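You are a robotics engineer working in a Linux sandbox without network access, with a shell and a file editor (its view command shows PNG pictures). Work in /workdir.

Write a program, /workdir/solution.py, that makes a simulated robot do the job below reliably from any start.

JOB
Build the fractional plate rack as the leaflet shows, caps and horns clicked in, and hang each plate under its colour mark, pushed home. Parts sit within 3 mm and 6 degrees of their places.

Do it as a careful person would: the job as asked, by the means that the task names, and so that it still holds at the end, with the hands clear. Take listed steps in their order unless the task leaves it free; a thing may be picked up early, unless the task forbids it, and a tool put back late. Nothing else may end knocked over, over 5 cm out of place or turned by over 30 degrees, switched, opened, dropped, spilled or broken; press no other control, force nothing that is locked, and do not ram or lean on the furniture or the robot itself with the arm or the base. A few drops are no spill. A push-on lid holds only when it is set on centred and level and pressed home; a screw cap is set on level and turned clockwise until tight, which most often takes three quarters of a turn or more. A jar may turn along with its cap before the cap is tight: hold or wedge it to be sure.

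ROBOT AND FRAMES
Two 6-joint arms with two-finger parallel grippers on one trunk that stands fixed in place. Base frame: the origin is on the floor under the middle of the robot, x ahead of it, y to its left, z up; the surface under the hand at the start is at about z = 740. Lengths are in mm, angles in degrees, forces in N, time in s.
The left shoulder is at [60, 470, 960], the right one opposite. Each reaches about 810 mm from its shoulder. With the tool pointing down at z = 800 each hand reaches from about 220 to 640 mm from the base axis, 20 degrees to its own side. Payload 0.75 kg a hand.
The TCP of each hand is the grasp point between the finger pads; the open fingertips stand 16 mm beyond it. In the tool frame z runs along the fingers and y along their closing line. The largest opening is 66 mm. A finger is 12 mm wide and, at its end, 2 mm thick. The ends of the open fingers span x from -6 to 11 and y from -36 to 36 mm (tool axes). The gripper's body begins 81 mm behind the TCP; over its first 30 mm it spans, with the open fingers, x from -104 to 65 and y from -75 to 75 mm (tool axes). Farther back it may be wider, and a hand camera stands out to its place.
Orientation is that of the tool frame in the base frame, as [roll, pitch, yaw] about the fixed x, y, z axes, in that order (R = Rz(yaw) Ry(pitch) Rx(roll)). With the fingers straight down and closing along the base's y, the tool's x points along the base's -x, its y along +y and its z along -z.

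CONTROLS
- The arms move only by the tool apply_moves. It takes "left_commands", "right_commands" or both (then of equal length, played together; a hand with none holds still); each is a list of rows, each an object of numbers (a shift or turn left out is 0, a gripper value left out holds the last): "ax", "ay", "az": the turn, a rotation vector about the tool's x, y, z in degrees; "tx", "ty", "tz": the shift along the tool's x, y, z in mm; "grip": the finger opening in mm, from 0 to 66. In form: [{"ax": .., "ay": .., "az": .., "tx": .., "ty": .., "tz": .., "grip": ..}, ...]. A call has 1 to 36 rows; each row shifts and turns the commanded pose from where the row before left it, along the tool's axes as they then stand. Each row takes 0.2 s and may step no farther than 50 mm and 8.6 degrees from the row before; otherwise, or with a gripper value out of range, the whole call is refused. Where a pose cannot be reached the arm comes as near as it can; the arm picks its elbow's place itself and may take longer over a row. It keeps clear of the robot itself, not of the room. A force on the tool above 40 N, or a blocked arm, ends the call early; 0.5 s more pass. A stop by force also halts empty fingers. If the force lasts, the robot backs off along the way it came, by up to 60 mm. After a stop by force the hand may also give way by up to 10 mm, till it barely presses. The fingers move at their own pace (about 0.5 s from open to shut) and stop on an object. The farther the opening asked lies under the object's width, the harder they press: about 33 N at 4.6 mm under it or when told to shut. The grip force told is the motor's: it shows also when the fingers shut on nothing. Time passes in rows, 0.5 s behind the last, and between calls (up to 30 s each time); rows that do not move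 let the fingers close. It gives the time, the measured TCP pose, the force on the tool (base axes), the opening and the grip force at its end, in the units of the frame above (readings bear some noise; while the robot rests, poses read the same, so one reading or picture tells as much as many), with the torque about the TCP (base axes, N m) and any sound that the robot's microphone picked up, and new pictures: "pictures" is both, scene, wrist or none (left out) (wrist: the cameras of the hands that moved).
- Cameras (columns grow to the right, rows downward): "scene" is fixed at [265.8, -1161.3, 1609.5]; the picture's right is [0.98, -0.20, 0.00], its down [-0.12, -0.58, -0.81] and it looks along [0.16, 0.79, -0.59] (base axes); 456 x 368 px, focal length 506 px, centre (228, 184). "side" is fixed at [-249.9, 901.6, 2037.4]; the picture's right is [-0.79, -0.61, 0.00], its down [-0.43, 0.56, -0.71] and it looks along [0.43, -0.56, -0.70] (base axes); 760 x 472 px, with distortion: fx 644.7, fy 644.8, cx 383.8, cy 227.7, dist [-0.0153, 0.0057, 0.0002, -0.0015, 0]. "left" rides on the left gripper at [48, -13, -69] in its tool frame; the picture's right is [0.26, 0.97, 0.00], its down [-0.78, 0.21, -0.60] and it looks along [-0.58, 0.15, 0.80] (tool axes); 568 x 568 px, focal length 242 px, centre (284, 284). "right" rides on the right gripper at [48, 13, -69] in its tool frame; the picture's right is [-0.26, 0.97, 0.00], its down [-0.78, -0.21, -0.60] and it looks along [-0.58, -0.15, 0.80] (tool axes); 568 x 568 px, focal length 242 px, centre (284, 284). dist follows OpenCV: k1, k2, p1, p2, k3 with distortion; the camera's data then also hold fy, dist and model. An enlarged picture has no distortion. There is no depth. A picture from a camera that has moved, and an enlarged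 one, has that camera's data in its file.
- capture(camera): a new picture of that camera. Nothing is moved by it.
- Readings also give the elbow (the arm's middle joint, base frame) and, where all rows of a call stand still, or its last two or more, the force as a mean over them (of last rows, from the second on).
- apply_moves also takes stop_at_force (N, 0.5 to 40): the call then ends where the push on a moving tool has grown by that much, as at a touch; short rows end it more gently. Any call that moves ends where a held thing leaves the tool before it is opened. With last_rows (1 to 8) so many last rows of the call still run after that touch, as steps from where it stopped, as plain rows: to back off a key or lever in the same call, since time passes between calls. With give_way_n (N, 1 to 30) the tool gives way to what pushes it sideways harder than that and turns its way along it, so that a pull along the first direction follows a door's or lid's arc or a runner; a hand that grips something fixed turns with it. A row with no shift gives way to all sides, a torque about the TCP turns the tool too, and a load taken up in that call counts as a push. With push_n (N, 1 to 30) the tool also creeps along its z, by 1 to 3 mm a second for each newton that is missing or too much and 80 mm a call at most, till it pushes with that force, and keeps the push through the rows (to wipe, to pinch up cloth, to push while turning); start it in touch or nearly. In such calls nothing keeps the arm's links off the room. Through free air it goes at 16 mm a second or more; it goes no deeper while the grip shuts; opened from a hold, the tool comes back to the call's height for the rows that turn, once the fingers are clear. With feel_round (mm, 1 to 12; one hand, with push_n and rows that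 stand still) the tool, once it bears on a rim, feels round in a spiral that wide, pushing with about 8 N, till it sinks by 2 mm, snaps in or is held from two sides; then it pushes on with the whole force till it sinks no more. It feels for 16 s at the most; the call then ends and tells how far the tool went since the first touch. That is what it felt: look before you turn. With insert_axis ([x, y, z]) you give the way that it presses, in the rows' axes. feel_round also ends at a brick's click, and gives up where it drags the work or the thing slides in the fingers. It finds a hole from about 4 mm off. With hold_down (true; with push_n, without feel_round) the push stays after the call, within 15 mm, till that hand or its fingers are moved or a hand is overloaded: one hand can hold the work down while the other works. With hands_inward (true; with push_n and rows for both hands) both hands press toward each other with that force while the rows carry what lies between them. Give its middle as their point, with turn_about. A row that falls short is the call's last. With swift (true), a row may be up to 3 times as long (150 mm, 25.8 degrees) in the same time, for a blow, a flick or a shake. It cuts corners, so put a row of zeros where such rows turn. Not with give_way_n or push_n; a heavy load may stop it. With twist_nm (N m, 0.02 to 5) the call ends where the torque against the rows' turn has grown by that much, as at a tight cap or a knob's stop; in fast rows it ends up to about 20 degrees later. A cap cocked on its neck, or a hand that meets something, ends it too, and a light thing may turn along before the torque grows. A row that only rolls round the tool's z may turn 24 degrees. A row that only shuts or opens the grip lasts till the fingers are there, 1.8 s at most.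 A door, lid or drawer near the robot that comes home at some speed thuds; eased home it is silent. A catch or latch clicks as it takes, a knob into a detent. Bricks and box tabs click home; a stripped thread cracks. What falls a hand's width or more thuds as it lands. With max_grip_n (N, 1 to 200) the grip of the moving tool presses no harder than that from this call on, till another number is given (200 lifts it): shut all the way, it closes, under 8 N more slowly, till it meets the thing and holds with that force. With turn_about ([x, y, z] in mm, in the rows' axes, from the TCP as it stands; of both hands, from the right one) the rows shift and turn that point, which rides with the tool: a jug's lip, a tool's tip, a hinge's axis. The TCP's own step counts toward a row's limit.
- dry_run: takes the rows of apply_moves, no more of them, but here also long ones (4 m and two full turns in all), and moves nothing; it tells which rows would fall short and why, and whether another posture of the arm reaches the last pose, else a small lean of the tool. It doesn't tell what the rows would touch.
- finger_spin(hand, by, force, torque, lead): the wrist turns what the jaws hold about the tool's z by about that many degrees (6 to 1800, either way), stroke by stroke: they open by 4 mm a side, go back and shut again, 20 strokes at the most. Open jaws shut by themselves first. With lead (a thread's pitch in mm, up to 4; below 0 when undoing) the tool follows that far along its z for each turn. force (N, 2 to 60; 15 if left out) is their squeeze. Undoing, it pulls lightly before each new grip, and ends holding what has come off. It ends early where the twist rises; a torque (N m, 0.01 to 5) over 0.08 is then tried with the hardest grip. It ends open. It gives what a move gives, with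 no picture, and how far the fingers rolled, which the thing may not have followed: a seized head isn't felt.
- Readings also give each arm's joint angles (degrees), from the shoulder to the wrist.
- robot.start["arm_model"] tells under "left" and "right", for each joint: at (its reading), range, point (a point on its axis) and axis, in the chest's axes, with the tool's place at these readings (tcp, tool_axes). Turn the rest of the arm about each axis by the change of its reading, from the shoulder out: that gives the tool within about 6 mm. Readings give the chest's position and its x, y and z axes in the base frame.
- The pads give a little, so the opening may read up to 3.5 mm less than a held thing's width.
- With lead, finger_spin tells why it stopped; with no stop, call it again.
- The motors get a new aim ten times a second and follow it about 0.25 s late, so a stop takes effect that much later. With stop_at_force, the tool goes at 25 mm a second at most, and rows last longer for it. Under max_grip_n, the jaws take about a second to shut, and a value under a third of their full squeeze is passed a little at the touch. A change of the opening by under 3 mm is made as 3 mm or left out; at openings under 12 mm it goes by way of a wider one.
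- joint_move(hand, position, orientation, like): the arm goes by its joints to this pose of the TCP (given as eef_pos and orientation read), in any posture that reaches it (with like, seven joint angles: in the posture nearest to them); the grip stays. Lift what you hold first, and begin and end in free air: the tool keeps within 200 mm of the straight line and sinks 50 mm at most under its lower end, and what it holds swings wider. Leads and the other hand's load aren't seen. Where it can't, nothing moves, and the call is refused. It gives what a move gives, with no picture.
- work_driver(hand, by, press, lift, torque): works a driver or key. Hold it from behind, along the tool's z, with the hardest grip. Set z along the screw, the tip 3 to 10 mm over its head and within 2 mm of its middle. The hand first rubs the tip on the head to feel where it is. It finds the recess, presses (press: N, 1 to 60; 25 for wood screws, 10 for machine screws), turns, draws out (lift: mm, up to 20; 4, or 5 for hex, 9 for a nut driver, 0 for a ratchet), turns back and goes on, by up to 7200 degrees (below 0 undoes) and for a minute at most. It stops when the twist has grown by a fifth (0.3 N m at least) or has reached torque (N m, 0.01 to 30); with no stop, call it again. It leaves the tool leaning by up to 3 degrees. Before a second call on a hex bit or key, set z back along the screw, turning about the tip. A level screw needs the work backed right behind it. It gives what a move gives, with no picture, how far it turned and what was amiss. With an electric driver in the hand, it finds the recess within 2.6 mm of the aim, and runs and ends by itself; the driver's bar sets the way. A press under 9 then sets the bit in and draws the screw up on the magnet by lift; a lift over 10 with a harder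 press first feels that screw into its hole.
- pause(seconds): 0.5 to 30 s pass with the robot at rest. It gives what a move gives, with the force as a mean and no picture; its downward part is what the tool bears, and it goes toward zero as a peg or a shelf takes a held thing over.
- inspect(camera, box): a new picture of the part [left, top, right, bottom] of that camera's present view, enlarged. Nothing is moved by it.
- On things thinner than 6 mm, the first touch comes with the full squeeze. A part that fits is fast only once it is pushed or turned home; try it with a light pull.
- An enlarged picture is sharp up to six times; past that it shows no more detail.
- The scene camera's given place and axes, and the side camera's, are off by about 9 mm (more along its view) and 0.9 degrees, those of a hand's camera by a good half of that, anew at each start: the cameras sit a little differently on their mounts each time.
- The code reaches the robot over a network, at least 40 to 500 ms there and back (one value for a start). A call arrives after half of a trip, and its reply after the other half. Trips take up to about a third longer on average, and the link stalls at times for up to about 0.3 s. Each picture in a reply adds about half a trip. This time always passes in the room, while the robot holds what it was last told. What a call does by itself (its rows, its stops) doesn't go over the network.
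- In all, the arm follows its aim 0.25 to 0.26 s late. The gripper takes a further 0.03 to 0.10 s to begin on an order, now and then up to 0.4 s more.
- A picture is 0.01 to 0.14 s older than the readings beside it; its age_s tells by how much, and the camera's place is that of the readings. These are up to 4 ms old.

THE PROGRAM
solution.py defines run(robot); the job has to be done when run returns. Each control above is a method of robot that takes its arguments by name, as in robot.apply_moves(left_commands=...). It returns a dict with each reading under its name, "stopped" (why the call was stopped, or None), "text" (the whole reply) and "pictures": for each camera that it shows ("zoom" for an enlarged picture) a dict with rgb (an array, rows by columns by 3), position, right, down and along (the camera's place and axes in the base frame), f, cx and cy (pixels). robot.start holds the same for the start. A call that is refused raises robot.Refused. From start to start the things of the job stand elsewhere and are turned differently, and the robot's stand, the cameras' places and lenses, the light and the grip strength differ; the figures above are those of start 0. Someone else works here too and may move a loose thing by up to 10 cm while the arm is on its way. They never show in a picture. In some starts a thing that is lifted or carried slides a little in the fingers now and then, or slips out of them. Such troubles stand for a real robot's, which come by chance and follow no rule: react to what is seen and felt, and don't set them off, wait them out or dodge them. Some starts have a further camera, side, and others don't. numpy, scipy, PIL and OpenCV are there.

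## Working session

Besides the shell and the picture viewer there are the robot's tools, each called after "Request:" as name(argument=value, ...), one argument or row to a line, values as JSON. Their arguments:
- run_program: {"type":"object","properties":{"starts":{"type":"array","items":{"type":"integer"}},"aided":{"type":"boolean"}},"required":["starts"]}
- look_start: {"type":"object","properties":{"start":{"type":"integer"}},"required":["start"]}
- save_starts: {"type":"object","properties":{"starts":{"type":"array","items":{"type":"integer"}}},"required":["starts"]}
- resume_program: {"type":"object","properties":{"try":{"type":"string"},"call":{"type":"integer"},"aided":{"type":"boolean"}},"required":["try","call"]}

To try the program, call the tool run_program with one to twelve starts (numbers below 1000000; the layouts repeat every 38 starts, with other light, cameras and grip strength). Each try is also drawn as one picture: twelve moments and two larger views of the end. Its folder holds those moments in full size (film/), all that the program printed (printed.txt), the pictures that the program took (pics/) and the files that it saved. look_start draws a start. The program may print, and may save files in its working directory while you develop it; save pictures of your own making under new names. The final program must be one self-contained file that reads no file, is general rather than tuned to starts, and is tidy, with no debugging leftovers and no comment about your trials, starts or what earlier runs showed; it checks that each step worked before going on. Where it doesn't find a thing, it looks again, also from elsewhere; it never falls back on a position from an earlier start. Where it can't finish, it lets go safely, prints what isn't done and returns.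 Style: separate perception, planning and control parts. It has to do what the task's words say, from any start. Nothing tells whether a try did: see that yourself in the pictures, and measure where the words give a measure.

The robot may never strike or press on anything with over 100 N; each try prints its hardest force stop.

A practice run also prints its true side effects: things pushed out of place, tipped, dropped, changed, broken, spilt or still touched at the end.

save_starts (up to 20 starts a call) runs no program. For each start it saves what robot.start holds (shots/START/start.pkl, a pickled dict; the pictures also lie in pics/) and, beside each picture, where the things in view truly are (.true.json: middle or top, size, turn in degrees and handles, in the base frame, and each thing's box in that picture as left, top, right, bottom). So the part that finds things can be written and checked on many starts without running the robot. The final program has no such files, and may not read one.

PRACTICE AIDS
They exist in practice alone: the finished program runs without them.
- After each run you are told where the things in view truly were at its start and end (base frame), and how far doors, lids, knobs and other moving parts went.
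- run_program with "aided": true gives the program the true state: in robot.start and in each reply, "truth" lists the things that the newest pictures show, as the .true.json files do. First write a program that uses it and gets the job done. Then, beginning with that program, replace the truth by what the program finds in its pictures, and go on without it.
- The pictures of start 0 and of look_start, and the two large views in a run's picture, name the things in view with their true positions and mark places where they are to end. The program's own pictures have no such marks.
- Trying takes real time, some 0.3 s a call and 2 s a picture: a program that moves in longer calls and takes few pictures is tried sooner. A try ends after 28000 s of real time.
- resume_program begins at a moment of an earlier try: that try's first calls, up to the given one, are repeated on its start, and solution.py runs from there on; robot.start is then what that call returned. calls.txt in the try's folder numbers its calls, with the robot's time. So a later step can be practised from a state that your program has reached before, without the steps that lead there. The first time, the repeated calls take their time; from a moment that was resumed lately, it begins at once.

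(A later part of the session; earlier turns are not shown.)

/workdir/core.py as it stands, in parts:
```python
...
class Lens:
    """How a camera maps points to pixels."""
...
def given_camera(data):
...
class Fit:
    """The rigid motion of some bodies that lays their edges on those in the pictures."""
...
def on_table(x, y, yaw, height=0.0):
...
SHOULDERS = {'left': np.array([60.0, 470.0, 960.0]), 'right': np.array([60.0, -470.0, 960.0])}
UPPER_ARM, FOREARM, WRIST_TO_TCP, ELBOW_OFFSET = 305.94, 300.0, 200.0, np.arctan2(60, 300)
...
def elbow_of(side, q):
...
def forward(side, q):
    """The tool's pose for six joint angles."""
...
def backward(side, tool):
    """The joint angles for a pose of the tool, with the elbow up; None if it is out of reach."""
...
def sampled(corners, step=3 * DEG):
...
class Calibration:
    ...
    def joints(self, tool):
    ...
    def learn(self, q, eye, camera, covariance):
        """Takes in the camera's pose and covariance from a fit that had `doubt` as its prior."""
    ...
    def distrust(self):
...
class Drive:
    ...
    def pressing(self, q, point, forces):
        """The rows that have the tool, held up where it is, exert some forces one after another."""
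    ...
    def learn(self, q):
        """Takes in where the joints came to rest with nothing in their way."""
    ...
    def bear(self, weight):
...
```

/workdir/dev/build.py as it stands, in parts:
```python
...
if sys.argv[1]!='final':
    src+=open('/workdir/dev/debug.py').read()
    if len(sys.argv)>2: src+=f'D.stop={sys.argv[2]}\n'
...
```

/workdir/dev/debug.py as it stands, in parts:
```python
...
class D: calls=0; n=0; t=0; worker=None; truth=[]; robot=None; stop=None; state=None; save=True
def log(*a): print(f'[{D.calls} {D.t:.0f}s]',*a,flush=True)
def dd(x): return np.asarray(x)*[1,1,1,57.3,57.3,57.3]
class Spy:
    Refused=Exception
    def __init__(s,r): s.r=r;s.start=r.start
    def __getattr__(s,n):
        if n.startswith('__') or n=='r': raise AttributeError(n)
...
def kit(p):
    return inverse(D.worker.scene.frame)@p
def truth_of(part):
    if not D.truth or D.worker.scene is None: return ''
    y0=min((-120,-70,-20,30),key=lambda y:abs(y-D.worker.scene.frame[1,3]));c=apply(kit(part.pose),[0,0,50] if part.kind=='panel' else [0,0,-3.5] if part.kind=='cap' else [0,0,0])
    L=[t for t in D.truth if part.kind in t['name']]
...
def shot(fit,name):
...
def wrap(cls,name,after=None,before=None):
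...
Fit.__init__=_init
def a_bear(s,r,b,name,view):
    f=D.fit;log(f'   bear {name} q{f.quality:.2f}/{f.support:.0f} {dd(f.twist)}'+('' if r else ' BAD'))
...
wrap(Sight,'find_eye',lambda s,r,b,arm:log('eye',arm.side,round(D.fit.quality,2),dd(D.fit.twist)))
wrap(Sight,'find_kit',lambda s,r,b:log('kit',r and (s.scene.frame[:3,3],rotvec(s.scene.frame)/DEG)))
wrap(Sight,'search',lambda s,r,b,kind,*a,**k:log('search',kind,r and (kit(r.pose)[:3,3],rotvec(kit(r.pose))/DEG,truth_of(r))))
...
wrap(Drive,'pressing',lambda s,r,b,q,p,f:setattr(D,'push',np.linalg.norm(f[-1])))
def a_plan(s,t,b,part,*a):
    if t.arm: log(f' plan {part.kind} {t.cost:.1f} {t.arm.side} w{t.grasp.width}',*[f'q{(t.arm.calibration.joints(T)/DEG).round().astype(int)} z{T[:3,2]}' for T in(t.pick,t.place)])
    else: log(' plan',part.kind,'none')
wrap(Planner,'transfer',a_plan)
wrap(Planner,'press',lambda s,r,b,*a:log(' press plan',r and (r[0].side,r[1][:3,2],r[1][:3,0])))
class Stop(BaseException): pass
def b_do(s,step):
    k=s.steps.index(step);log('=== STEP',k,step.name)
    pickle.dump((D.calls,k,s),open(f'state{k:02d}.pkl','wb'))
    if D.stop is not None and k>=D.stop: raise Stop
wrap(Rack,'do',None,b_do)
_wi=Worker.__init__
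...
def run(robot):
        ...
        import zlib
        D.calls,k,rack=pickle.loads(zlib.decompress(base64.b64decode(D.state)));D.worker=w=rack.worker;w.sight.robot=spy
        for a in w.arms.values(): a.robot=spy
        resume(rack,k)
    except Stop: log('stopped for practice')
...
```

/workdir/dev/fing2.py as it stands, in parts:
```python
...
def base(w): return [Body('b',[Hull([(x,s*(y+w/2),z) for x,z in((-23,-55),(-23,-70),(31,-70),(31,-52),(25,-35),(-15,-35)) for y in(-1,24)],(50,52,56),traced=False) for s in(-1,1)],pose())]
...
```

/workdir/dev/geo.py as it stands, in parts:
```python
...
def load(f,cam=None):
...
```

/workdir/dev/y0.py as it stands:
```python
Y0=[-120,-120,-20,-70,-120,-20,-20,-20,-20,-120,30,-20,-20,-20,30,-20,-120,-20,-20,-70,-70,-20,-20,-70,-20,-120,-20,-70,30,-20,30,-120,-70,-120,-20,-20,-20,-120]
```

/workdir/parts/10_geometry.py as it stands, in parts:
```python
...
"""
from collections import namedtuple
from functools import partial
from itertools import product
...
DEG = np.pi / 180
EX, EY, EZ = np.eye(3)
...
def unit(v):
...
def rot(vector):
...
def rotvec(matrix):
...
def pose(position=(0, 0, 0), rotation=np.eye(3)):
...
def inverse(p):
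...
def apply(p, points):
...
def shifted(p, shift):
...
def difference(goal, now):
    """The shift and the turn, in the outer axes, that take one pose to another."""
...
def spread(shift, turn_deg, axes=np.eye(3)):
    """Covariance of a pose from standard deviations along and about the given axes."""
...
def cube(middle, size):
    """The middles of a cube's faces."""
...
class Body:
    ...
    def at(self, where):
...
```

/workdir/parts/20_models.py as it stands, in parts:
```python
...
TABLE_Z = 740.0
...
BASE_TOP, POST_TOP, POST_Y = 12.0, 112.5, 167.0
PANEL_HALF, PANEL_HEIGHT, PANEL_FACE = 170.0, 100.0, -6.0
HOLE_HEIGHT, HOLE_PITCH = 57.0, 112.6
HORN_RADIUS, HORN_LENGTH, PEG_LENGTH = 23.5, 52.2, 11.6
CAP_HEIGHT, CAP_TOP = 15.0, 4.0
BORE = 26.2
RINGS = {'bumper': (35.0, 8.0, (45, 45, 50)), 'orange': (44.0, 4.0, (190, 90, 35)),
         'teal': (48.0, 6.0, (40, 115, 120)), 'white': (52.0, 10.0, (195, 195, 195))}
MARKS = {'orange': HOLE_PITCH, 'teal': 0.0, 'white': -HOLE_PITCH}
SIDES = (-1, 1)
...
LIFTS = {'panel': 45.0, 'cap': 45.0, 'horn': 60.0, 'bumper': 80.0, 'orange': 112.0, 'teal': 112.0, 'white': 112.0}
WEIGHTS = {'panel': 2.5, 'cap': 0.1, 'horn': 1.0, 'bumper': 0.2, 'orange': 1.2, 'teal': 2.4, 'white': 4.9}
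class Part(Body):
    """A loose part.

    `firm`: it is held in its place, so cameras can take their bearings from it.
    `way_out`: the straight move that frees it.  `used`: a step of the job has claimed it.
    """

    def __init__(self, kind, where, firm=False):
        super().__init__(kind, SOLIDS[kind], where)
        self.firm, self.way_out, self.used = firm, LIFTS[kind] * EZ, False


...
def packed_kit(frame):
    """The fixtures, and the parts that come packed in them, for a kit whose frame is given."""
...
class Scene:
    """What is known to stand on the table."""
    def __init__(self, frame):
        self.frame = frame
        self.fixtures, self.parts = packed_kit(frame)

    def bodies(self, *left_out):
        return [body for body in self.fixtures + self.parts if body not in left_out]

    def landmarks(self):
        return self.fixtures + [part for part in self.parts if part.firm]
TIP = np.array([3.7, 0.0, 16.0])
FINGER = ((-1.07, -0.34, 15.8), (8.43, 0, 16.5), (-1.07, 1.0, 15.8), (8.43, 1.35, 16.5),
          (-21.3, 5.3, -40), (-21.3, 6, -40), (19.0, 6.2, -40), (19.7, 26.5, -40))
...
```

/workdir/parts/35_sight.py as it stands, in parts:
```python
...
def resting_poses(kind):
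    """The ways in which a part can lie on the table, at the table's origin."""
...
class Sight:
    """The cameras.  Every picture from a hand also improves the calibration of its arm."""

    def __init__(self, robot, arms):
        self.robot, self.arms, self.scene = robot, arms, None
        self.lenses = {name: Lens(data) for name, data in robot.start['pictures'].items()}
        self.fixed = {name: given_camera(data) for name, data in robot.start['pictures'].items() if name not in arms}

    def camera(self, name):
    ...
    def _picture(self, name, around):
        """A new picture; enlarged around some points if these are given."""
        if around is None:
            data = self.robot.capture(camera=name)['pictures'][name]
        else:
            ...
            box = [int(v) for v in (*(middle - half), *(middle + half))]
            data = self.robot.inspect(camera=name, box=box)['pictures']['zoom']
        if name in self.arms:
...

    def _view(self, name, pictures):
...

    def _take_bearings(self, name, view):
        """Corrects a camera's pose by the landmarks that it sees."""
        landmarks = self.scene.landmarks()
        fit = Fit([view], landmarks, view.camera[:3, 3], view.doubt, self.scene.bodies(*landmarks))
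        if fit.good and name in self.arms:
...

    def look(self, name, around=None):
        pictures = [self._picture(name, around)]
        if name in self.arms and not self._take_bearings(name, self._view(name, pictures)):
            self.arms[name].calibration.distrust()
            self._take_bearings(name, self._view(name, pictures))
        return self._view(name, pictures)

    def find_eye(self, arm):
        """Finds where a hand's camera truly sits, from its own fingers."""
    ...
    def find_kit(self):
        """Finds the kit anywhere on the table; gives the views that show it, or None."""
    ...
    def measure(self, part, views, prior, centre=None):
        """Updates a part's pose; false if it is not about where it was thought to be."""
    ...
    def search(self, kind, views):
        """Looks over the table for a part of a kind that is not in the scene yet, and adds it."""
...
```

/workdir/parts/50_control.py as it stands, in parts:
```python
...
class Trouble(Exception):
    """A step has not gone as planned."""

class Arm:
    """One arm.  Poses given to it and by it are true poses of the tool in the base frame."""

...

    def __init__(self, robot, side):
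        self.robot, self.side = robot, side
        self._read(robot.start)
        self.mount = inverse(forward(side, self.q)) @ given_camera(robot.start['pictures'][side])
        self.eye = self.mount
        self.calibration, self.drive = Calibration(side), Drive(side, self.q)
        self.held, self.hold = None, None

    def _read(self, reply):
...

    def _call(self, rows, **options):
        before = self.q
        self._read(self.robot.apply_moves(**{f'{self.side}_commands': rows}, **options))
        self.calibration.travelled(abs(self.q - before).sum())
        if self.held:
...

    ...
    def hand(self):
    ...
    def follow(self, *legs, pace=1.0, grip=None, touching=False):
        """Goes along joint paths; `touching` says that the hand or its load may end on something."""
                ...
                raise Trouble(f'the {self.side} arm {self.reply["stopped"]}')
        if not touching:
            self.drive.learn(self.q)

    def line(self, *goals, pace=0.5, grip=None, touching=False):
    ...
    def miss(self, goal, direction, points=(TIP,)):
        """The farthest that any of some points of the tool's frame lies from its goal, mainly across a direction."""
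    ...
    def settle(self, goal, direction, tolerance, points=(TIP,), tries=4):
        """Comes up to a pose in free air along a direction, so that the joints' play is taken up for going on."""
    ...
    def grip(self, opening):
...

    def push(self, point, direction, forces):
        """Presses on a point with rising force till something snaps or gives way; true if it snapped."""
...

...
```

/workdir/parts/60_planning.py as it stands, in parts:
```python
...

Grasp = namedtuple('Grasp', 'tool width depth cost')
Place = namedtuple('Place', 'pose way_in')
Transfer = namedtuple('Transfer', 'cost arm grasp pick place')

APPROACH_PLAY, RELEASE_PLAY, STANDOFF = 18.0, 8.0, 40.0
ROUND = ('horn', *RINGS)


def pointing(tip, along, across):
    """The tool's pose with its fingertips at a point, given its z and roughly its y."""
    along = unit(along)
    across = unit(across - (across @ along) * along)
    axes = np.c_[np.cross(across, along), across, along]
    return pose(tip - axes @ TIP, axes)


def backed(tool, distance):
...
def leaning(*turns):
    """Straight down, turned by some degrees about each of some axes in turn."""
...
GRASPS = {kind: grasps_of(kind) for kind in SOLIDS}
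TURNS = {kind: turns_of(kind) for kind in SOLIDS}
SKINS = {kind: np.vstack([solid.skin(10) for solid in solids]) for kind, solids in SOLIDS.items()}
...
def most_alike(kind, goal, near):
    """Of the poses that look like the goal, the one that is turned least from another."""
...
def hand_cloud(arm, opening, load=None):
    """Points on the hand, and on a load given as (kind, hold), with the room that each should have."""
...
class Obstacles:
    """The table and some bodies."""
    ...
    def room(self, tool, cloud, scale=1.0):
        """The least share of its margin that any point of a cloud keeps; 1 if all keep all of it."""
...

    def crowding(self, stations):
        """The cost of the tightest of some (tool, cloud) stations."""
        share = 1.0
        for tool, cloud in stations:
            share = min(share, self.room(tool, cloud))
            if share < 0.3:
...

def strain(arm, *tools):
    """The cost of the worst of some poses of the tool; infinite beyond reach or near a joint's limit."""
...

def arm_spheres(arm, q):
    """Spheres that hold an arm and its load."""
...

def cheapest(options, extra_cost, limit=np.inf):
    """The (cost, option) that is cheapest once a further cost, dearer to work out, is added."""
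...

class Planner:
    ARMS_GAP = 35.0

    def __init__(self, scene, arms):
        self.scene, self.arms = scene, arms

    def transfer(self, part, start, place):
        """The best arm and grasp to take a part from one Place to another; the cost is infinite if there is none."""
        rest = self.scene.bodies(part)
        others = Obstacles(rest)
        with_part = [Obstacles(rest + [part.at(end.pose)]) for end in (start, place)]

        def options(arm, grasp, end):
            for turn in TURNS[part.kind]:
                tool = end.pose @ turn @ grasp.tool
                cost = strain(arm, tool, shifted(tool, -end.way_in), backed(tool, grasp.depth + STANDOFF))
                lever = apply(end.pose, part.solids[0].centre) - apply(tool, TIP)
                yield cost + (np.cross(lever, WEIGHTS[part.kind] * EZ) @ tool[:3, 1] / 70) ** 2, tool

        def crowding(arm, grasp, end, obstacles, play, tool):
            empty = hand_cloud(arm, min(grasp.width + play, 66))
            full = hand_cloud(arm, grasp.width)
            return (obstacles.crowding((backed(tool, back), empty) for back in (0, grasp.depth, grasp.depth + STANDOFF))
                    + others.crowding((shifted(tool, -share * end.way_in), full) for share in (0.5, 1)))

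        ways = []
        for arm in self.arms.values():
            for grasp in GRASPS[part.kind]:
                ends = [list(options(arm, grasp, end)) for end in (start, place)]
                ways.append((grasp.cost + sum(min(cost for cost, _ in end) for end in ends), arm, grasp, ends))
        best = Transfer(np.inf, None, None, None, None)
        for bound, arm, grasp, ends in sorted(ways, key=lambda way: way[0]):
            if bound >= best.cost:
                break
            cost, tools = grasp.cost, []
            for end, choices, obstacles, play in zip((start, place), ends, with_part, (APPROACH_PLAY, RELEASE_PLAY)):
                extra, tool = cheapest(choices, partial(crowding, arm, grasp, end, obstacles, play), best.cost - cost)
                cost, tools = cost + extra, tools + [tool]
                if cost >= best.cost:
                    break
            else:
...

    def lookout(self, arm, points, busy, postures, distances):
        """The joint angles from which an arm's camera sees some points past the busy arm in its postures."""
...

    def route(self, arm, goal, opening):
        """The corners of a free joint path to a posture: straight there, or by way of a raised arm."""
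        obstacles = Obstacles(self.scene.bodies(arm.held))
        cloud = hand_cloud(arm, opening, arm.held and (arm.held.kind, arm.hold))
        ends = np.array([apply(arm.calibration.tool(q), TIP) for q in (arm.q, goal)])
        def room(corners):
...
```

View /workdir/start0/pics/000_side.png

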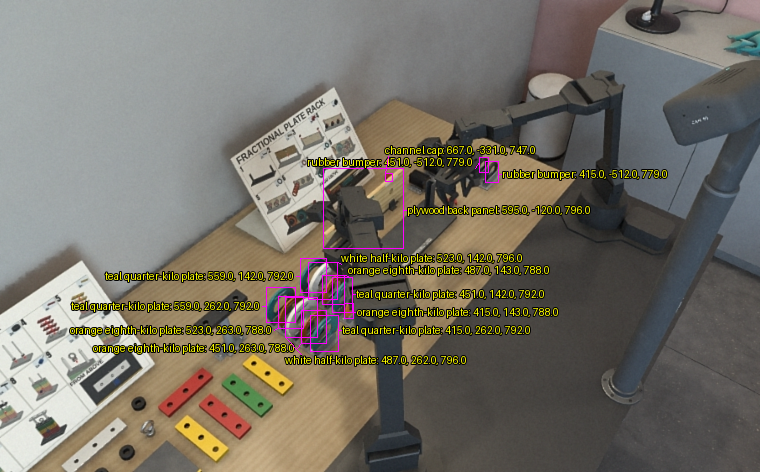

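```bash
cd /workdir && dev/lg 17 0 150 | grep -v ' [lr] move' | cut -c1-190; ls runs
```

```text
3 eye left 0.79 [-3. 1.6 3.1 0.1 0. -0.1]
6 eye right 0.88 [2.8 1.9 -0.6 0.1 -0. -0.]
10 kit (array([489.3, -118.9, 740.]), array([0. , 0. , -0.1]))
11 search cap (array([-36.7, -232.6, 11.]), array([-0.1, -0. , 48.3]), 'err [-0.7 -0.6 0.5] yaw -42.0 tilt 0')
12 search cap (array([177.1, -211.7, 11.]), array([-0.1, -0. , 27.2]), 'err [0.1 -0.7 0.5] yaw -62.0 tilt 0')
12 === STEP 0 the panel
12 plan panel 2.2 right w12 q[25 56 48 26 62 -74] z[0.1 0.5 -0.9] q[30 35 86 31 44 -79] z[0.1 0.5 -0.9]
14 meas panel q0.85/370 d[0.6 4.7 1.3 -0.4 -0.3 -0.2] at [106.6 5.2 6.9] r[-0.4 -0.3 -0.3] err [1.3 5.5 0.9] yaw -90.0 tilt 90 
16 meas panel q0.87/506 d[-0.1 0.8 1.7 0.6 -0.2 0.2] at [106.5 5.9 8.6] r[0.2 -0.5 -0.1] err [1.1 5.8 2.6] yaw -90.0 tilt 90 
18 r grip 0 -> 12.2 32.9N
23 meas panel q0.76/472 d[-1.4 2. -0.6 3.1 -4.4 -2.] at [4.7 -0.4 126.4] r[2.3 -4.8 -2.3] err [-0.5 -0.3 1.1] yaw -92.0 tilt 95 
26 meas panel q0.77/480 d[0. 0.2 -0.1 -0. 0. -0.1] at [-0.5 1.5 131.4] r[2.4 0.2 -0.2] err [-0.4 0.4 0.4] yaw -90.0 tilt 90 
31 r touch 15 err [-0.8 1.7 -1.5 -0.1 0.1 0.2] F[12.9 9. -3.] g11.7
32 r touch 3 err [-1.1 1.4 -0.4 0.1 -0.1 0.2] F[-10.8 -5.9 -3.3] g11.7
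33 r touch 21 err [0.1 -0.1 -1.8 0.1 0.1 0.1] F[-0.9 -2.2 0.8] g11.7
35 meas panel q0.81/500 d[0. 0.2 -0.1 0. 0.1 0.1] at [-0.7 -0.9 88.3] r[0.1 0.2 0.2] err [-0.5 -0. 0.3] yaw -90.0 tilt 90 
36 r touch 76 err [0.4 0.9 2.3 0.1 -0.1 0.2] F[-2.3 -0.2 4.3] g11.7
37 r grip 20.0 -> 19.6 0.0N
40 meas panel q0.88/725 d[-1.1 -0.4 0.1 -0.2 0. -0.2] at [-0.5 0.9 12.5] r[-0. -0.1 -0.] err [0.4 -0.1 0.5] yaw -90.0 tilt 90 
40 === STEP 1 the left cap
40 plan cap 3.6 right w30.2 q[37 35 118 -70 44 -43] z[0.5 -0.4 -0.8] q[41 56 48 35 55 114] z[0. 0.6 -0.8]
40 plan cap none
42 meas cap q0.89/68 d[0.5 -0.2 0.4 -0. -0.5 0.4] at [-36.2 -232.8 11.4] r[-0.3 -0.5 48.7] err [-0.1 -0.9 0.9] yaw -42.0 tilt 0 
44 meas cap q0.93/83 d[0.1 -0.1 0.1 -0.1 -0.2 -0.3] at [-36.1 -233. 11.5] r[-0.5 -0.6 48.4] err [-0. -1. 1.] yaw -42.0 tilt 0 
46 r grip 0 -> 29.5 32.8N
52 meas cap q0.86/213 d[-1.4 1.2 0. -2.6 -0.1 -0.7] at [3.8 167.9 138.] r[-0.3 4.1 179.3] err [-0.2 0.7 0.5] yaw 89.0 tilt 1 
57 r touch 11 err [-0.5 1.6 1.4 0.2 -0. -0.1] F[-4.6 -3.7 3.2] g29.5
58 r push 6 moved [0.5 0.5 -0.3 0. -0.1 0.] F[-4.2 -3. 9.1] g29.5
59 r push 9 moved [0.1 -0. 0.1 0.1 0.1 0.1] F[-7. -6.1 14.2] g29.5
60 r push 12 moved [0.1 0.1 -0.3 0.3 0.4 0.1] F[-4.7 -4.8 17.] g29.5
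61 r push 15 moved [0. -0.1 -0.2 0.1 0.1 0.2] F[-2.9 -3.4 18.6] g29.5
62 TEXT heard: snap
62 r push 18 moved [0.1 -0.4 -0.5 0.1 0.1 -0.1] F[3. 0.5 23.4] g29.5
63 r push 0 moved [-0. 0.2 -0.2 0. 0.2 -0.1] F[5.9 5.6 0.2] g29.5
64 r grip 38.2 -> 38.5 0.1N
67 meas cap q0.88/221 d[-0. -1.7 -0.1 -1.6 -0.3 0.2] at [0.2 167.3 113.7] r[-0.7 -1.3 -179.7] err [0.2 0.3 0.2] yaw 90.0 tilt 0 
67 === STEP 2 the right cap
67 plan cap 3.8 right w30.2 q[16 63 45 -10 62 -99] z[0.2 -0.1 -1.] q[30 27 91 -18 60 -53] z[0.2 -0.2 -1.]
69 meas cap q0.88/67 d[0.3 0.9 0. 0. 0.3 0.3] at [177.4 -210.8 11.] r[0.1 0.3 27.6] err [0.4 0.2 0.5] yaw -62.0 tilt 0 
72 meas cap q0.82/91 d[-0.5 0.2 -0.3 0.1 -0.4 -0.1] at [176.9 -210.6 10.7] r[0. -0.1 27.4] err [-0.1 0.4 0.2] yaw -62.0 tilt 0 
74 r grip 0 -> 30.1 33.1N
79 meas cap q0.88/221 d[2. -0.6 1.6 -1.7 -3.1 0.2] at [-1.9 -168.4 142.9] r[-1.4 -3.2 0.1] err [0.3 0.5 0.4] yaw -89.0 tilt 3 
83 r touch 13 err [0.6 0. 1.5 0. -0.4 -0.1] F[1.1 0.8 6.] g30.0
84 r push 6 moved [0.3 -0. -0.4 -0. -0.2 0.1] F[1.3 1.4 13.3] g30.0
85 TEXT heard: snap
85 r push 9 moved [-0.3 0.1 -0.9 -0. 0.1 0.2] F[3.9 1.9 14.1] g30.1
86 r push 0 moved [-0.2 0.2 -0.1 -0.1 0.1 0.1] F[-0.5 0.5 -3.1] g30.1
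87 r grip 38.2 -> 38.1 0.0N
90 meas cap q0.85/207 d[-0.4 -0.2 0.2 -1.3 0.2 -0.] at [0. -166.9 113.8] r[-1.4 -0.2 0.2] err [0. 0. 0.3] yaw -89.0 tilt 0 
90 === STEP 3 the horn under the orange mark
90 plan horn 2.9 right w47.0 q[14 38 91 -12 33 22] z[0.3 -0. -0.9] q[51 44 73 -8 37 58] z[0.3 0.3 -0.9]
90 plan horn 3.0 right w47.0 q[9 38 94 -26 34 26] z[0.3 -0.2 -0.9] q[51 44 73 -8 37 58] z[0.3 0.3 -0.9]
90 plan horn 3.0 right w47.0 q[-10 38 93 21 35 -26] z[0.3 0.2 -0.9] q[51 44 73 -8 37 58] z[0.3 0.3 -0.9]
92 meas horn q0.93/107 d[-0. -0. -0. 0. 0.3 0.] at [85.1 -240.9 27.5] r[-0. 0.3 0.] 
95 meas horn q0.94/137 d[-0.1 -0.1 -0.3 0. 0.2 0.1] at [85. -241. 27.2] r[-0. 0.5 0.1] 
97 r grip 0 -> 46.9 32.7N
103 meas horn q0.62/358 d[0.7 1.4 -1.4 -0.2 -0.2 -0.4] at [-62.1 115.1 66.8] r[19.2 -0.4 0.1] 
106 r touch 14 err [-1.3 0.3 -1.1 -0.2 0. 0.] F[-8.8 -8.3 0.7] g46.6
107 r push 6 moved [1.2 -0.5 0.5 -0.2 -0.1 -0.2] F[-2.3 7.2 -6.3] g46.6
108 r push 9 moved [0.1 -0. 0.2 0.1 -0. 0.] F[-9.1 0.6 -6.7] g46.6
109 r push 12 moved [0. 0. -0. 0. 0.1 -0.1] F[-5.3 6.9 -6.9] g46.6
110 r push 15 moved [0.3 0.1 0.1 0.1 -0. -0.1] F[-10.5 5.9 -6.7] g46.6
111 r push 18 moved [1.6 -0.4 0.6 0.1 -0.2 -0.2] F[-14.4 5. -8.3] g46.6
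112 TEXT heard: snap, pop
112 r push 21 moved [9.4 -2.9 3.2 1. -0.6 -1.] F[-6.7 16.1 -9.1] g46.6
113 r push 0 moved [-0.1 -0.5 0.3 -0. -0.1 -0.2] F[3.3 2.9 -1.5] g46.6
114 r grip 55.0 -> 54.6 0.0N
116 bear right q0.40/897 [-0.5 -0.4 -0.3 -0.1 0. 0.] BAD
116 bear right q0.42/902 [-0.8 4.7 5.4 -1.7 0.1 -0.2] BAD
117 bear left q0.09/648 [0.1 -0.1 -0.2 0. -0. 0.] BAD
117 meas horn q0.44/219 d[-0.5 0.8 -8. 0. -0.5 -2.6] at [-21.4 110.8 65.1] r[19.9 -2.2 -4.] BAD
117 press plan ('left', array([0.9, 0.1, -0.5]), array([0.4, 0.5, 0.8]))
120 bear left q0.41/658 [0.7 -0.4 1.7 -0. -0.2 0.1] BAD
120 bear left q0.42/652 [1.2 -2.4 3.8 0.4 0.4 0.6] BAD
122 l touch 21 err [-0.9 -0.4 -1.6 0.2 0. -0.1] F[-4.8 10.4 4.1] g0.0
123 l push 6 moved [10.7 6.6 0.5 -0. -0.2 1.] F[-2.4 -2.3 -2.3] g0.0
124 l push 0 moved [-0.2 -0.2 0.1 -0.1 0.1 0.1] F[-1.8 7.5 1.6] g0.0
127 bear left q0.43/653 [0.1 -0.6 1.8 0.1 -0.1 0.1] BAD
127 bear left q0.44/651 [0.4 -0.8 3.2 0.3 0.2 0.2] BAD
128 bear right q0.27/898 [-1.3 0.3 -1.4 0. -0. -0.1] BAD
128 meas horn q0.63/303 d[1. -0. -1.1 0. 0.5 -0.5] at [-31.6 113.6 68.4] r[19.9 0.3 -0.6] 
128 === STEP 4 the horn under the teal mark
128 plan horn 3.0 right w47.0 q[17 38 109 -95 34 -90] z[0.6 -0.4 -0.7] q[54 34 98 -58 37 -82] z[0.6 -0. -0.8]
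128 plan horn 3.1 right w47.0 q[-14 40 93 38 38 -40] z[0.3 0.3 -0.9] q[45 33 94 -19 34 60] z[0.3 0.2 -0.9]
130 meas horn q0.91/103 d[-0.2 -0.2 -0.3 -0. 0.1 0.2] at [84.9 -321.1 27.2] r[-0. 0.1 0.2] 
132 meas horn q0.93/131 d[0. 0.4 0.2 0. -0.1 0.] at [84.9 -320.7 27.3] r[-0. 0. 0.2] 
134 r grip 0 -> 48.9 33.2N
139 bear right q0.21/338 [0.9 -0.2 0.4 -0.3 -0.2 0.2] BAD
140 bear left q0.45/377 [1.1 -0.1 0.6 0.1 -0.3 -0.] BAD
140 meas horn q0.83/308 d[0.9 4.3 1.9 -0.4 -0.6 -0.1] at [-66.9 -0.6 71.6] r[27.7 0.2 1.1] 
143 r touch 15 err [-0.6 0.2 -0.5 0. -0.1 -0.4] F[-5.6 -7. 0.6] g46.4
144 r push 6 moved [4.5 -2.1 1.1 0.2 -0.2 -0.4] F[-3.3 2. -6.2] g46.4
145 r push 9 moved [0.3 0.3 0. 0.2 0.1 -0.1] F[-8.6 1.6 -6.] g46.4
146 r push 12 moved [0. 0.1 0. 0.2 0.1 -0.1] F[-13.7 -1.2 -5.9] g46.4
147 r push 15 moved [0.2 0.1 0.2 0.2 -0. -0.1] F[-14.1 1.2 -7.5] g46.4
148 r push 18 moved [0.2 -0.1 -0. -0.1 0.2 0.] F[-17. 1.9 -8.7] g46.4
149 TEXT heard: snap
149 r push 21 moved [1.2 0.2 -0.3 0.2 0.1 -0.] F[-20.2 0.9 -9.8] g46.4
150 r push 0 moved [-0.5 -0.3 0.1 0. -0. 0.1] F[0.5 1.5 -2.8] g46.4
002_start1
004_start0
005_start0
006_start0
007_start0
007_start10
007_start2
008_start0
009_start0
010_start0
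011_start2
012_start2
013_start0
014_start2
015_start2
016_start0
017_start0
```

```bash
cd /workdir && grep -h TEXT runs/*/printed.txt | sed -E 's/^\[[0-9]+ [0-9]+s\] +//' | sed -E 's/[0-9]+(\.[0-9]+)?/N/g' | sort | uniq -c | sort -rn | head -30; grep -l "out of reach" runs/*/printed.txt; grep -h -B2 -A4 "out of reach" runs/01[3-6]*/printed.txt | cut -c1-420 | head -50
```

```text
     44 TEXT stops so far: N, the hardest at N N
      5 TEXT left hand out of reach, approached as far as the arm can: row N (row N: the arm would meet the robot's body; short by N mm and N degrees) | stops so far: N, the hardest at N N
      3 TEXT heard: snap
      2 TEXT heard: snap | stops so far: N, the hardest at N N
      1 TEXT stops so far: N, the hardest at N N | stopped in row N (right hand): the force on the tool passed its limit at N N (the readings are from after the stop); the commanded pose is now the measured one
      1 TEXT heard: snap, pop
      1 TEXT heard: snap | stops so far: N, the hardest at N N | stopped in row N (right hand): the force on the tool passed its limit at N N (the readings are from after the stop); the commanded pose is now the measured one
      1 TEXT heard: pop | stops so far: N, the hardest at N N
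runs/013_start0/printed.txt
[99 212s]    TEXT stops so far: 1, the hardest at 40 N
[99 212s]   r move 381 err [-0.7  0.7 -1.4 -0.7 -0.4 -0.1] dq[  38   33  -39 -146   52  128] F[-7.  -8.9  1. ] g46.9
[100 216s]    TEXT left hand out of reach, approached as far as the arm can: row 17 (row 17: the arm would meet the robot's body; short by 11.0 mm and 2.0 degrees) | stops so far: 1, the hardest at 40 N
[100 216s]   l move 421 err [27.4 24.6  8.2  0.2  2.3  6.2] dq[ 414 -267  108 -358    6  191] F[-0.8  7.4  2.4] g66.0
[101 216s]    bear right q0.71/680 [ 1.   0.4 -0.5 -0.  -0.1  0.1]
[102 216s]    bear left q0.79/607 [ 0.6  0.6  0.2  0.  -0.   0.1]
[102 216s]    meas horn q0.63/404 d[ 1.2  0.5 -0.9  0.  -0.   0.3] sd[0.1 0.2 0.1] at [-62.5 113.5  67.5] r[19.3 -0.2  0.4]  
--
[114 244s]   l move 150 err [16.2 23.2 -0.2  0.2  1.6  3. ] dq[ 235 -202  334 -138  -59  -71] F[-3.8  9.7  5.3] g0.0
[115 244s]    bear left q0.68/529 [-0.2  1.3  0.1  0.   0.  -0.1]
[116 246s]    TEXT left hand out of reach, approached as far as the arm can: row 2 (row 2: the arm would meet the robot's body; short by 10.0 mm and 1.0 degrees) | stops so far: 2, the hardest at 40 N
[116 246s]   l move 10 err [-0.1 14.9 -0.   0.2  1.4  1.9] dq[  38 -189  323 -179   27  -84] F[-1.1  4.5  2.9] g0.0
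[117 248s]    TEXT left hand out of reach, approached as far as the arm can: row 1 (row 1: the arm would meet the robot's body; short by 11.0 mm and 1.0 degrees) | stops so far: 2, the hardest at 40 N
[117 248s]   l move 0 err [-0.3 14.6 -0.2  0.2  1.4  1.8] dq[  36 -189  328 -171   20  -89] F[-2.7  6.3  2.4] g0.0
[118 249s]    TEXT left hand out of reach, approached as far as the arm can: row 1 (row 1: the arm would meet the robot's body; short by 10.0 mm and 1.0 degrees) | stops so far: 2, the hardest at 40 N
[118 249s]   l move 0 err [-0.3 14.5 -0.2  0.2  1.4  1.8] dq[  36 -188  325 -172   20  -87] F[-1.2  5.2  3.8] g0.0
[119 250s]    TEXT left hand out of reach, approached as far as the arm can: row 1 (row 1: the arm would meet the robot's body; short by 11.0 mm and 1.0 degrees) | stops so far: 2, the hardest at 40 N
[119 250s]   l move 0 err [-0.4 14.4 -0.3  0.2  1.4  1.8] dq[  35 -185  322 -173   21  -86] F[-0.9  4.9  3. ] g0.0
[120 252s]    TEXT stops so far: 2, the hardest at 40 N
[120 252s]   l touch 22 err [-2.6 11.9  0.1  0.3  0.7  1.2] dq[   7 -171  332  -91   45 -112] F[-4.2  8.8  4.3] g0.0
[121 257s]    TEXT stops so far: 2, the hardest at 40 N
```

```bash
cd /workdir && cp -r parts parts_v1 && python3 - <<'EOF'
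import re
def sub(f,a,b,n=1):
    s=open(f).read();assert a in s,(f,a);open(f,'w').write(s.replace(a,b) if n==0 else s.replace(a,b,n))
sub('parts/10_geometry.py','from collections import namedtuple\n','import re\nfrom collections import namedtuple\nfrom contextlib import contextmanager\n')
f='parts/20_models.py'
sub(f,'''    `way_out`: the straight move that frees it.  `used`: a step of the job has claimed it.
''','''    `built`: it is in its seat on the rack.  `way_out`: the straight move that frees it.
''')
sub(f,"self.firm, self.way_out, self.used = firm, LIFTS[kind] * EZ, False","self.firm, self.built, self.way_out = firm, False, LIFTS[kind] * EZ")
sub(f,'''        self.frame = frame
        self.fixtures, self.parts = packed_kit(frame)
''','''        self.fixtures, self.parts = packed_kit(frame)
        self.base = self.fixtures[0]

    def rack(self):
        return [self.base] + [part for part in self.parts if part.built]
''')
f='parts/35_sight.py'
sub(f,'''    def __init__(self, robot, arms):
        self.robot, self.arms, self.scene = robot, arms, None
        self.lenses = {name: Lens(data) for name, data in robot.start['pictures'].items()}
        self.fixed = {name: given_camera(data) for name, data in robot.start['pictures'].items() if name not in arms}
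''','''    def __init__(self, link, arms):
        self.link, self.arms, self.scene = link, arms, None
        self.lenses = {name: Lens(data) for name, data in link.start['pictures'].items()}
        self.fixed = {name: given_camera(data) for name, data in link.start['pictures'].items() if name not in arms}
''')
sub(f,"self.robot.capture(camera=name)","self.link.call('capture', camera=name)")
sub(f,"self.robot.inspect(camera=name, box=box)","self.link.call('inspect', camera=name, box=box)")
sub(f,'''    def _take_bearings(self, name, view):
        """Corrects a camera's pose by the landmarks that it sees."""
        landmarks = self.scene.landmarks()
''','''    def _take_bearings(self, name, view, unsure=()):
        """Corrects a camera's pose by the landmarks that it sees."""
        landmarks = [body for body in self.scene.landmarks() if body not in unsure]
''')
sub(f,'''    def look(self, name, around=None):
        pictures = [self._picture(name, around)]
        if name in self.arms and not self._take_bearings(name, self._view(name, pictures)):
            self.arms[name].calibration.distrust()
            self._take_bearings(name, self._view(name, pictures))
        return self._view(name, pictures)
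''','''    def look(self, name, around=None, unsure=()):
        """A new view; no bearings are taken from the bodies whose places are unsure."""
        pictures = [self._picture(name, around)]
        if name in self.arms and not self._take_bearings(name, self._view(name, pictures), unsure):
            self.arms[name].calibration.distrust()
            self._take_bearings(name, self._view(name, pictures), unsure)
        return self._view(name, pictures)

    def follow_rack(self):
        """Finds out whether the rack has slid on the table, and where to."""
        rack = self.scene.rack()
        views = [self.look(name, unsure=rack) for name in self.arms]
        fit = Fit(views, rack, self.scene.base.position, spread([8, 8, 0.01], [0.01, 0.01, 2.5]),
                  self.scene.bodies(*rack))
        ends = apply(self.scene.base.pose, [[0, s * POST_Y, 0] for s in SIDES])
        if fit.good and abs(apply(fit.motion, ends) - ends).max() > 1.0:
            for body in rack:
                body.pose = fit.motion @ body.pose
        return fit.good
''')
f='parts/50_control.py'
sub(f,'''class Arm:
''','''class Link:
    """The robot's controls, and the clicks that its replies have told of."""

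    def __init__(self, robot):
        self.robot, self.start, self.sounds = robot, robot.start, []

    def call(self, control, **arguments):
        try:
            reply = getattr(self.robot, control)(**arguments)
        except self.robot.Refused as refusal:
            raise Trouble(f'a call was refused: {refusal}') from refusal
        self.sounds += re.findall('snap|pop', ' '.join(re.findall('heard: .*', reply['text'])))
        return reply

    def has_heard(self, sound):
        """Whether a sound has come since this was last asked."""
        heard = sound in self.sounds
        self.sounds = [other for other in self.sounds if other != sound]
        return heard


class Arm:
''')
sub(f,'''    def __init__(self, robot, side):
        self.robot, self.side = robot, side
        self._read(robot.start)
        self.mount = inverse(forward(side, self.q)) @ given_camera(robot.start['pictures'][side])
''','''    def __init__(self, link, side):
        self.link, self.side = link, side
        self._read(link.start)
        self.mount = inverse(forward(side, self.q)) @ given_camera(link.start['pictures'][side])
''')
sub(f,"self.held, self.hold = None, None","self.held, self.hold, self.grasp = None, None, None")
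sub(f,'''    def _call(self, rows, **options):
        before = self.q
        self._read(self.robot.apply_moves(**{f'{self.side}_commands': rows}, **options))
''','''    def _call(self, rows):
        """Plays rows; false if the call was stopped."""
        before = self.q
        self._read(self.link.call('apply_moves', **{f'{self.side}_commands': rows}))
''')
sub(f,'''        if not touching:
            self.drive.learn(self.q)
''','''        if not touching and 'out of reach' not in self.reply['text']:
            self.drive.learn(self.q)
''')
s=open(f).read();i=s.index('    def push(self')
s=s[:i]+'''    def exert(self, point, before, force):
        """Changes the force that the tool, held up where it is, exerts at one of its points; false if stopped."""
        return self._call(self.drive.pressing(self.q, point, [*np.linspace(before, force, 5)[1:], force, force]))

    def push(self, point, direction, forces):
        """Presses on a point with rising force till something snaps or gives way."""
        start, point, force = self.tool, apply(inverse(self.tool), point), np.zeros(3)
        for goal in np.outer(forces, direction):
            force = goal * self.exert(point, force, goal)
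            given = np.linalg.norm(apply(self.tool, point) - apply(start, point))
            if 'snap' in self.link.sounds or not force.any() or given > self.MOST_GIVE:
                break
        self.exert(point, force, np.zeros(3))

    def take(self, part, grasp):
        self.held, self.hold, self.grasp = part, inverse(self.tool) @ part.pose, grasp
        self.drive.bear((apply(self.hold, part.solids[0].centre), WEIGHTS[part.kind] * EZ))

    def release(self, opening):
        self.held = None
        self.drive.bear(None)
        self.grip(opening)
'''
open(f,'w').write(s)

f='parts/60_planning.py'
sub(f,'''Place = namedtuple('Place', 'pose way_in')
Transfer = namedtuple('Transfer', 'cost arm grasp pick place')

APPROACH_PLAY, RELEASE_PLAY, STANDOFF = 18.0, 8.0, 40.0
ROUND = ('horn', *RINGS)
''','''APPROACH_PLAY, RELEASE_PLAY, STANDOFF = 18.0, 8.0, 40.0
ROUND = ('horn', *RINGS)

Grasp = namedtuple('Grasp', 'tool width depth cost')
Place = namedtuple('Place', 'pose way_in play', defaults=[RELEASE_PLAY])
Transfer = namedtuple('Transfer', 'cost arm grasp tools')
NO_TRANSFER = Transfer(np.inf, None, None, None)


def place_of(part):
    return Place(part.pose, -part.way_out, APPROACH_PLAY)
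''')
sub(f,"Grasp = namedtuple('Grasp', 'tool width depth cost')\nAPPROACH","APPROACH")
s=open(f).read()
i=s.index('def arm_spheres');j=s.index('def cheapest')
s=s[:i]+'''def arm_spheres(arm, q, bare):
    """Spheres that hold an arm, and unless it is taken `bare`, its fingers and its load."""
    tool, elbow = arm.calibration.tool(q), elbow_of(arm.side, q)
    wrist = tool[:3, 3] - WRIST_TO_TCP * tool[:3, 2]
    spheres = [(*point, 45) for point in (*np.linspace(SHOULDERS[arm.side], elbow, 5), *np.linspace(elbow, wrist, 6))]
    spheres += [(*apply(tool, point), radius) for point, radius in (
        ((0, 0, -145), 50), ((-75, 0, -108), 40), ((50, 0, -80), 30), ((0, 0, -55), 38),
        *(((0, y, -92), 35) for y in (-45, 0, 45)))]
    if not bare:
        spheres += [(*apply(tool, point), 40) for point in ((0, 0, -5), (0, -35, -55), (0, 35, -55))]
        if arm.held:
            spheres += [(*point, 15) for point in apply(tool @ arm.hold, SKINS[arm.held.kind][::8])]
    return np.array(spheres)


def arms_gap(arm, postures, other, q, bare=False):
    """The least distance between one arm in any of some postures and the other arm."""
    mine, theirs = np.vstack([arm_spheres(arm, posture, bare) for posture in postures]), arm_spheres(other, q, bare)
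    return (np.linalg.norm(mine[:, None, :3] - theirs[:, :3], axis=2) - mine[:, 3:] - theirs[:, 3]).min()


def closeness(arm, tools, other, q):
    """The cost of how near an arm comes, in some poses of its tool, to another that works at the same spot."""
    gap = arms_gap(arm, [arm.calibration.joints(tool) for tool in tools], other, q, bare=True)
    return np.inf if gap < 20 else (max(60 - gap, 0) / 25) ** 2


'''+s[j:]
i=s.index('class Planner');j=s.index('    def lookout')
s=s[:i]+'''class Planner:
    ARMS_GAP = 35.0

    def __init__(self, scene, arms):
        self.scene, self.arms = scene, arms

    def transfer(self, part, places, holds=None, beside=None):
        """The best of some (arm, grasp) holds for a part at each of some Places, with the tool's poses there.

        `beside` is the other arm with its posture, if that holds the part at the first place.
        """
        holds = holds or product(self.arms.values(), GRASPS[part.kind])
        rest = self.scene.bodies(part)
        others = Obstacles(rest)
        giver = [beside[0].hand.at(beside[0].calibration.tool(beside[1]))] if beside else []
        around = [Obstacles(rest + [part.at(place.pose)] + giver * (place is places[0])) for place in places]

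        def options(arm, grasp, place):
            for turn in TURNS[part.kind]:
                tool = place.pose @ turn @ grasp.tool
                cost = strain(arm, tool, shifted(tool, -place.way_in), backed(tool, grasp.depth + STANDOFF))
                lever = apply(place.pose, part.solids[0].centre) - apply(tool, TIP)
                yield cost + (np.cross(lever, WEIGHTS[part.kind] * EZ) @ tool[:3, 1] / 70) ** 2, tool

        def crowding(arm, grasp, place, obstacles, tool):
            backs = [backed(tool, back) for back in (0, grasp.depth, grasp.depth + STANDOFF)]
            ways_in = [shifted(tool, -share * place.way_in) for share in (0.5, 1)]
            return (obstacles.crowding(backs, hand_cloud(arm, min(grasp.width + place.play, 66)))
                    + others.crowding(ways_in, hand_cloud(arm, grasp.width))
                    + (closeness(arm, backs, *beside) if beside and place is places[0] else 0))

        ways = []
        for arm, grasp in holds:
            choices = [list(options(arm, grasp, place)) for place in places]
            ways.append((grasp.cost + sum(min(cost for cost, _ in each) for each in choices), arm, grasp, choices))
        best = NO_TRANSFER
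        for bound, arm, grasp, choices in sorted(ways, key=lambda way: way[0]):
            if bound >= best.cost:
                break
            cost, tools = grasp.cost, []
            for place, each, obstacles in zip(places, choices, around):
                extra, tool = cheapest(each, partial(crowding, arm, grasp, place, obstacles), best.cost - cost)
                cost, tools = cost + extra, tools + [tool]
                if cost >= best.cost:
                    break
            else:
                best = Transfer(cost, arm, grasp, tools)
        return best

    def placing(self, arm, place):
        """How an arm can bring its load, as it holds it now, to a Place."""
        return self.transfer(arm.held, [place], [(arm, arm.grasp._replace(tool=inverse(arm.hold)))])

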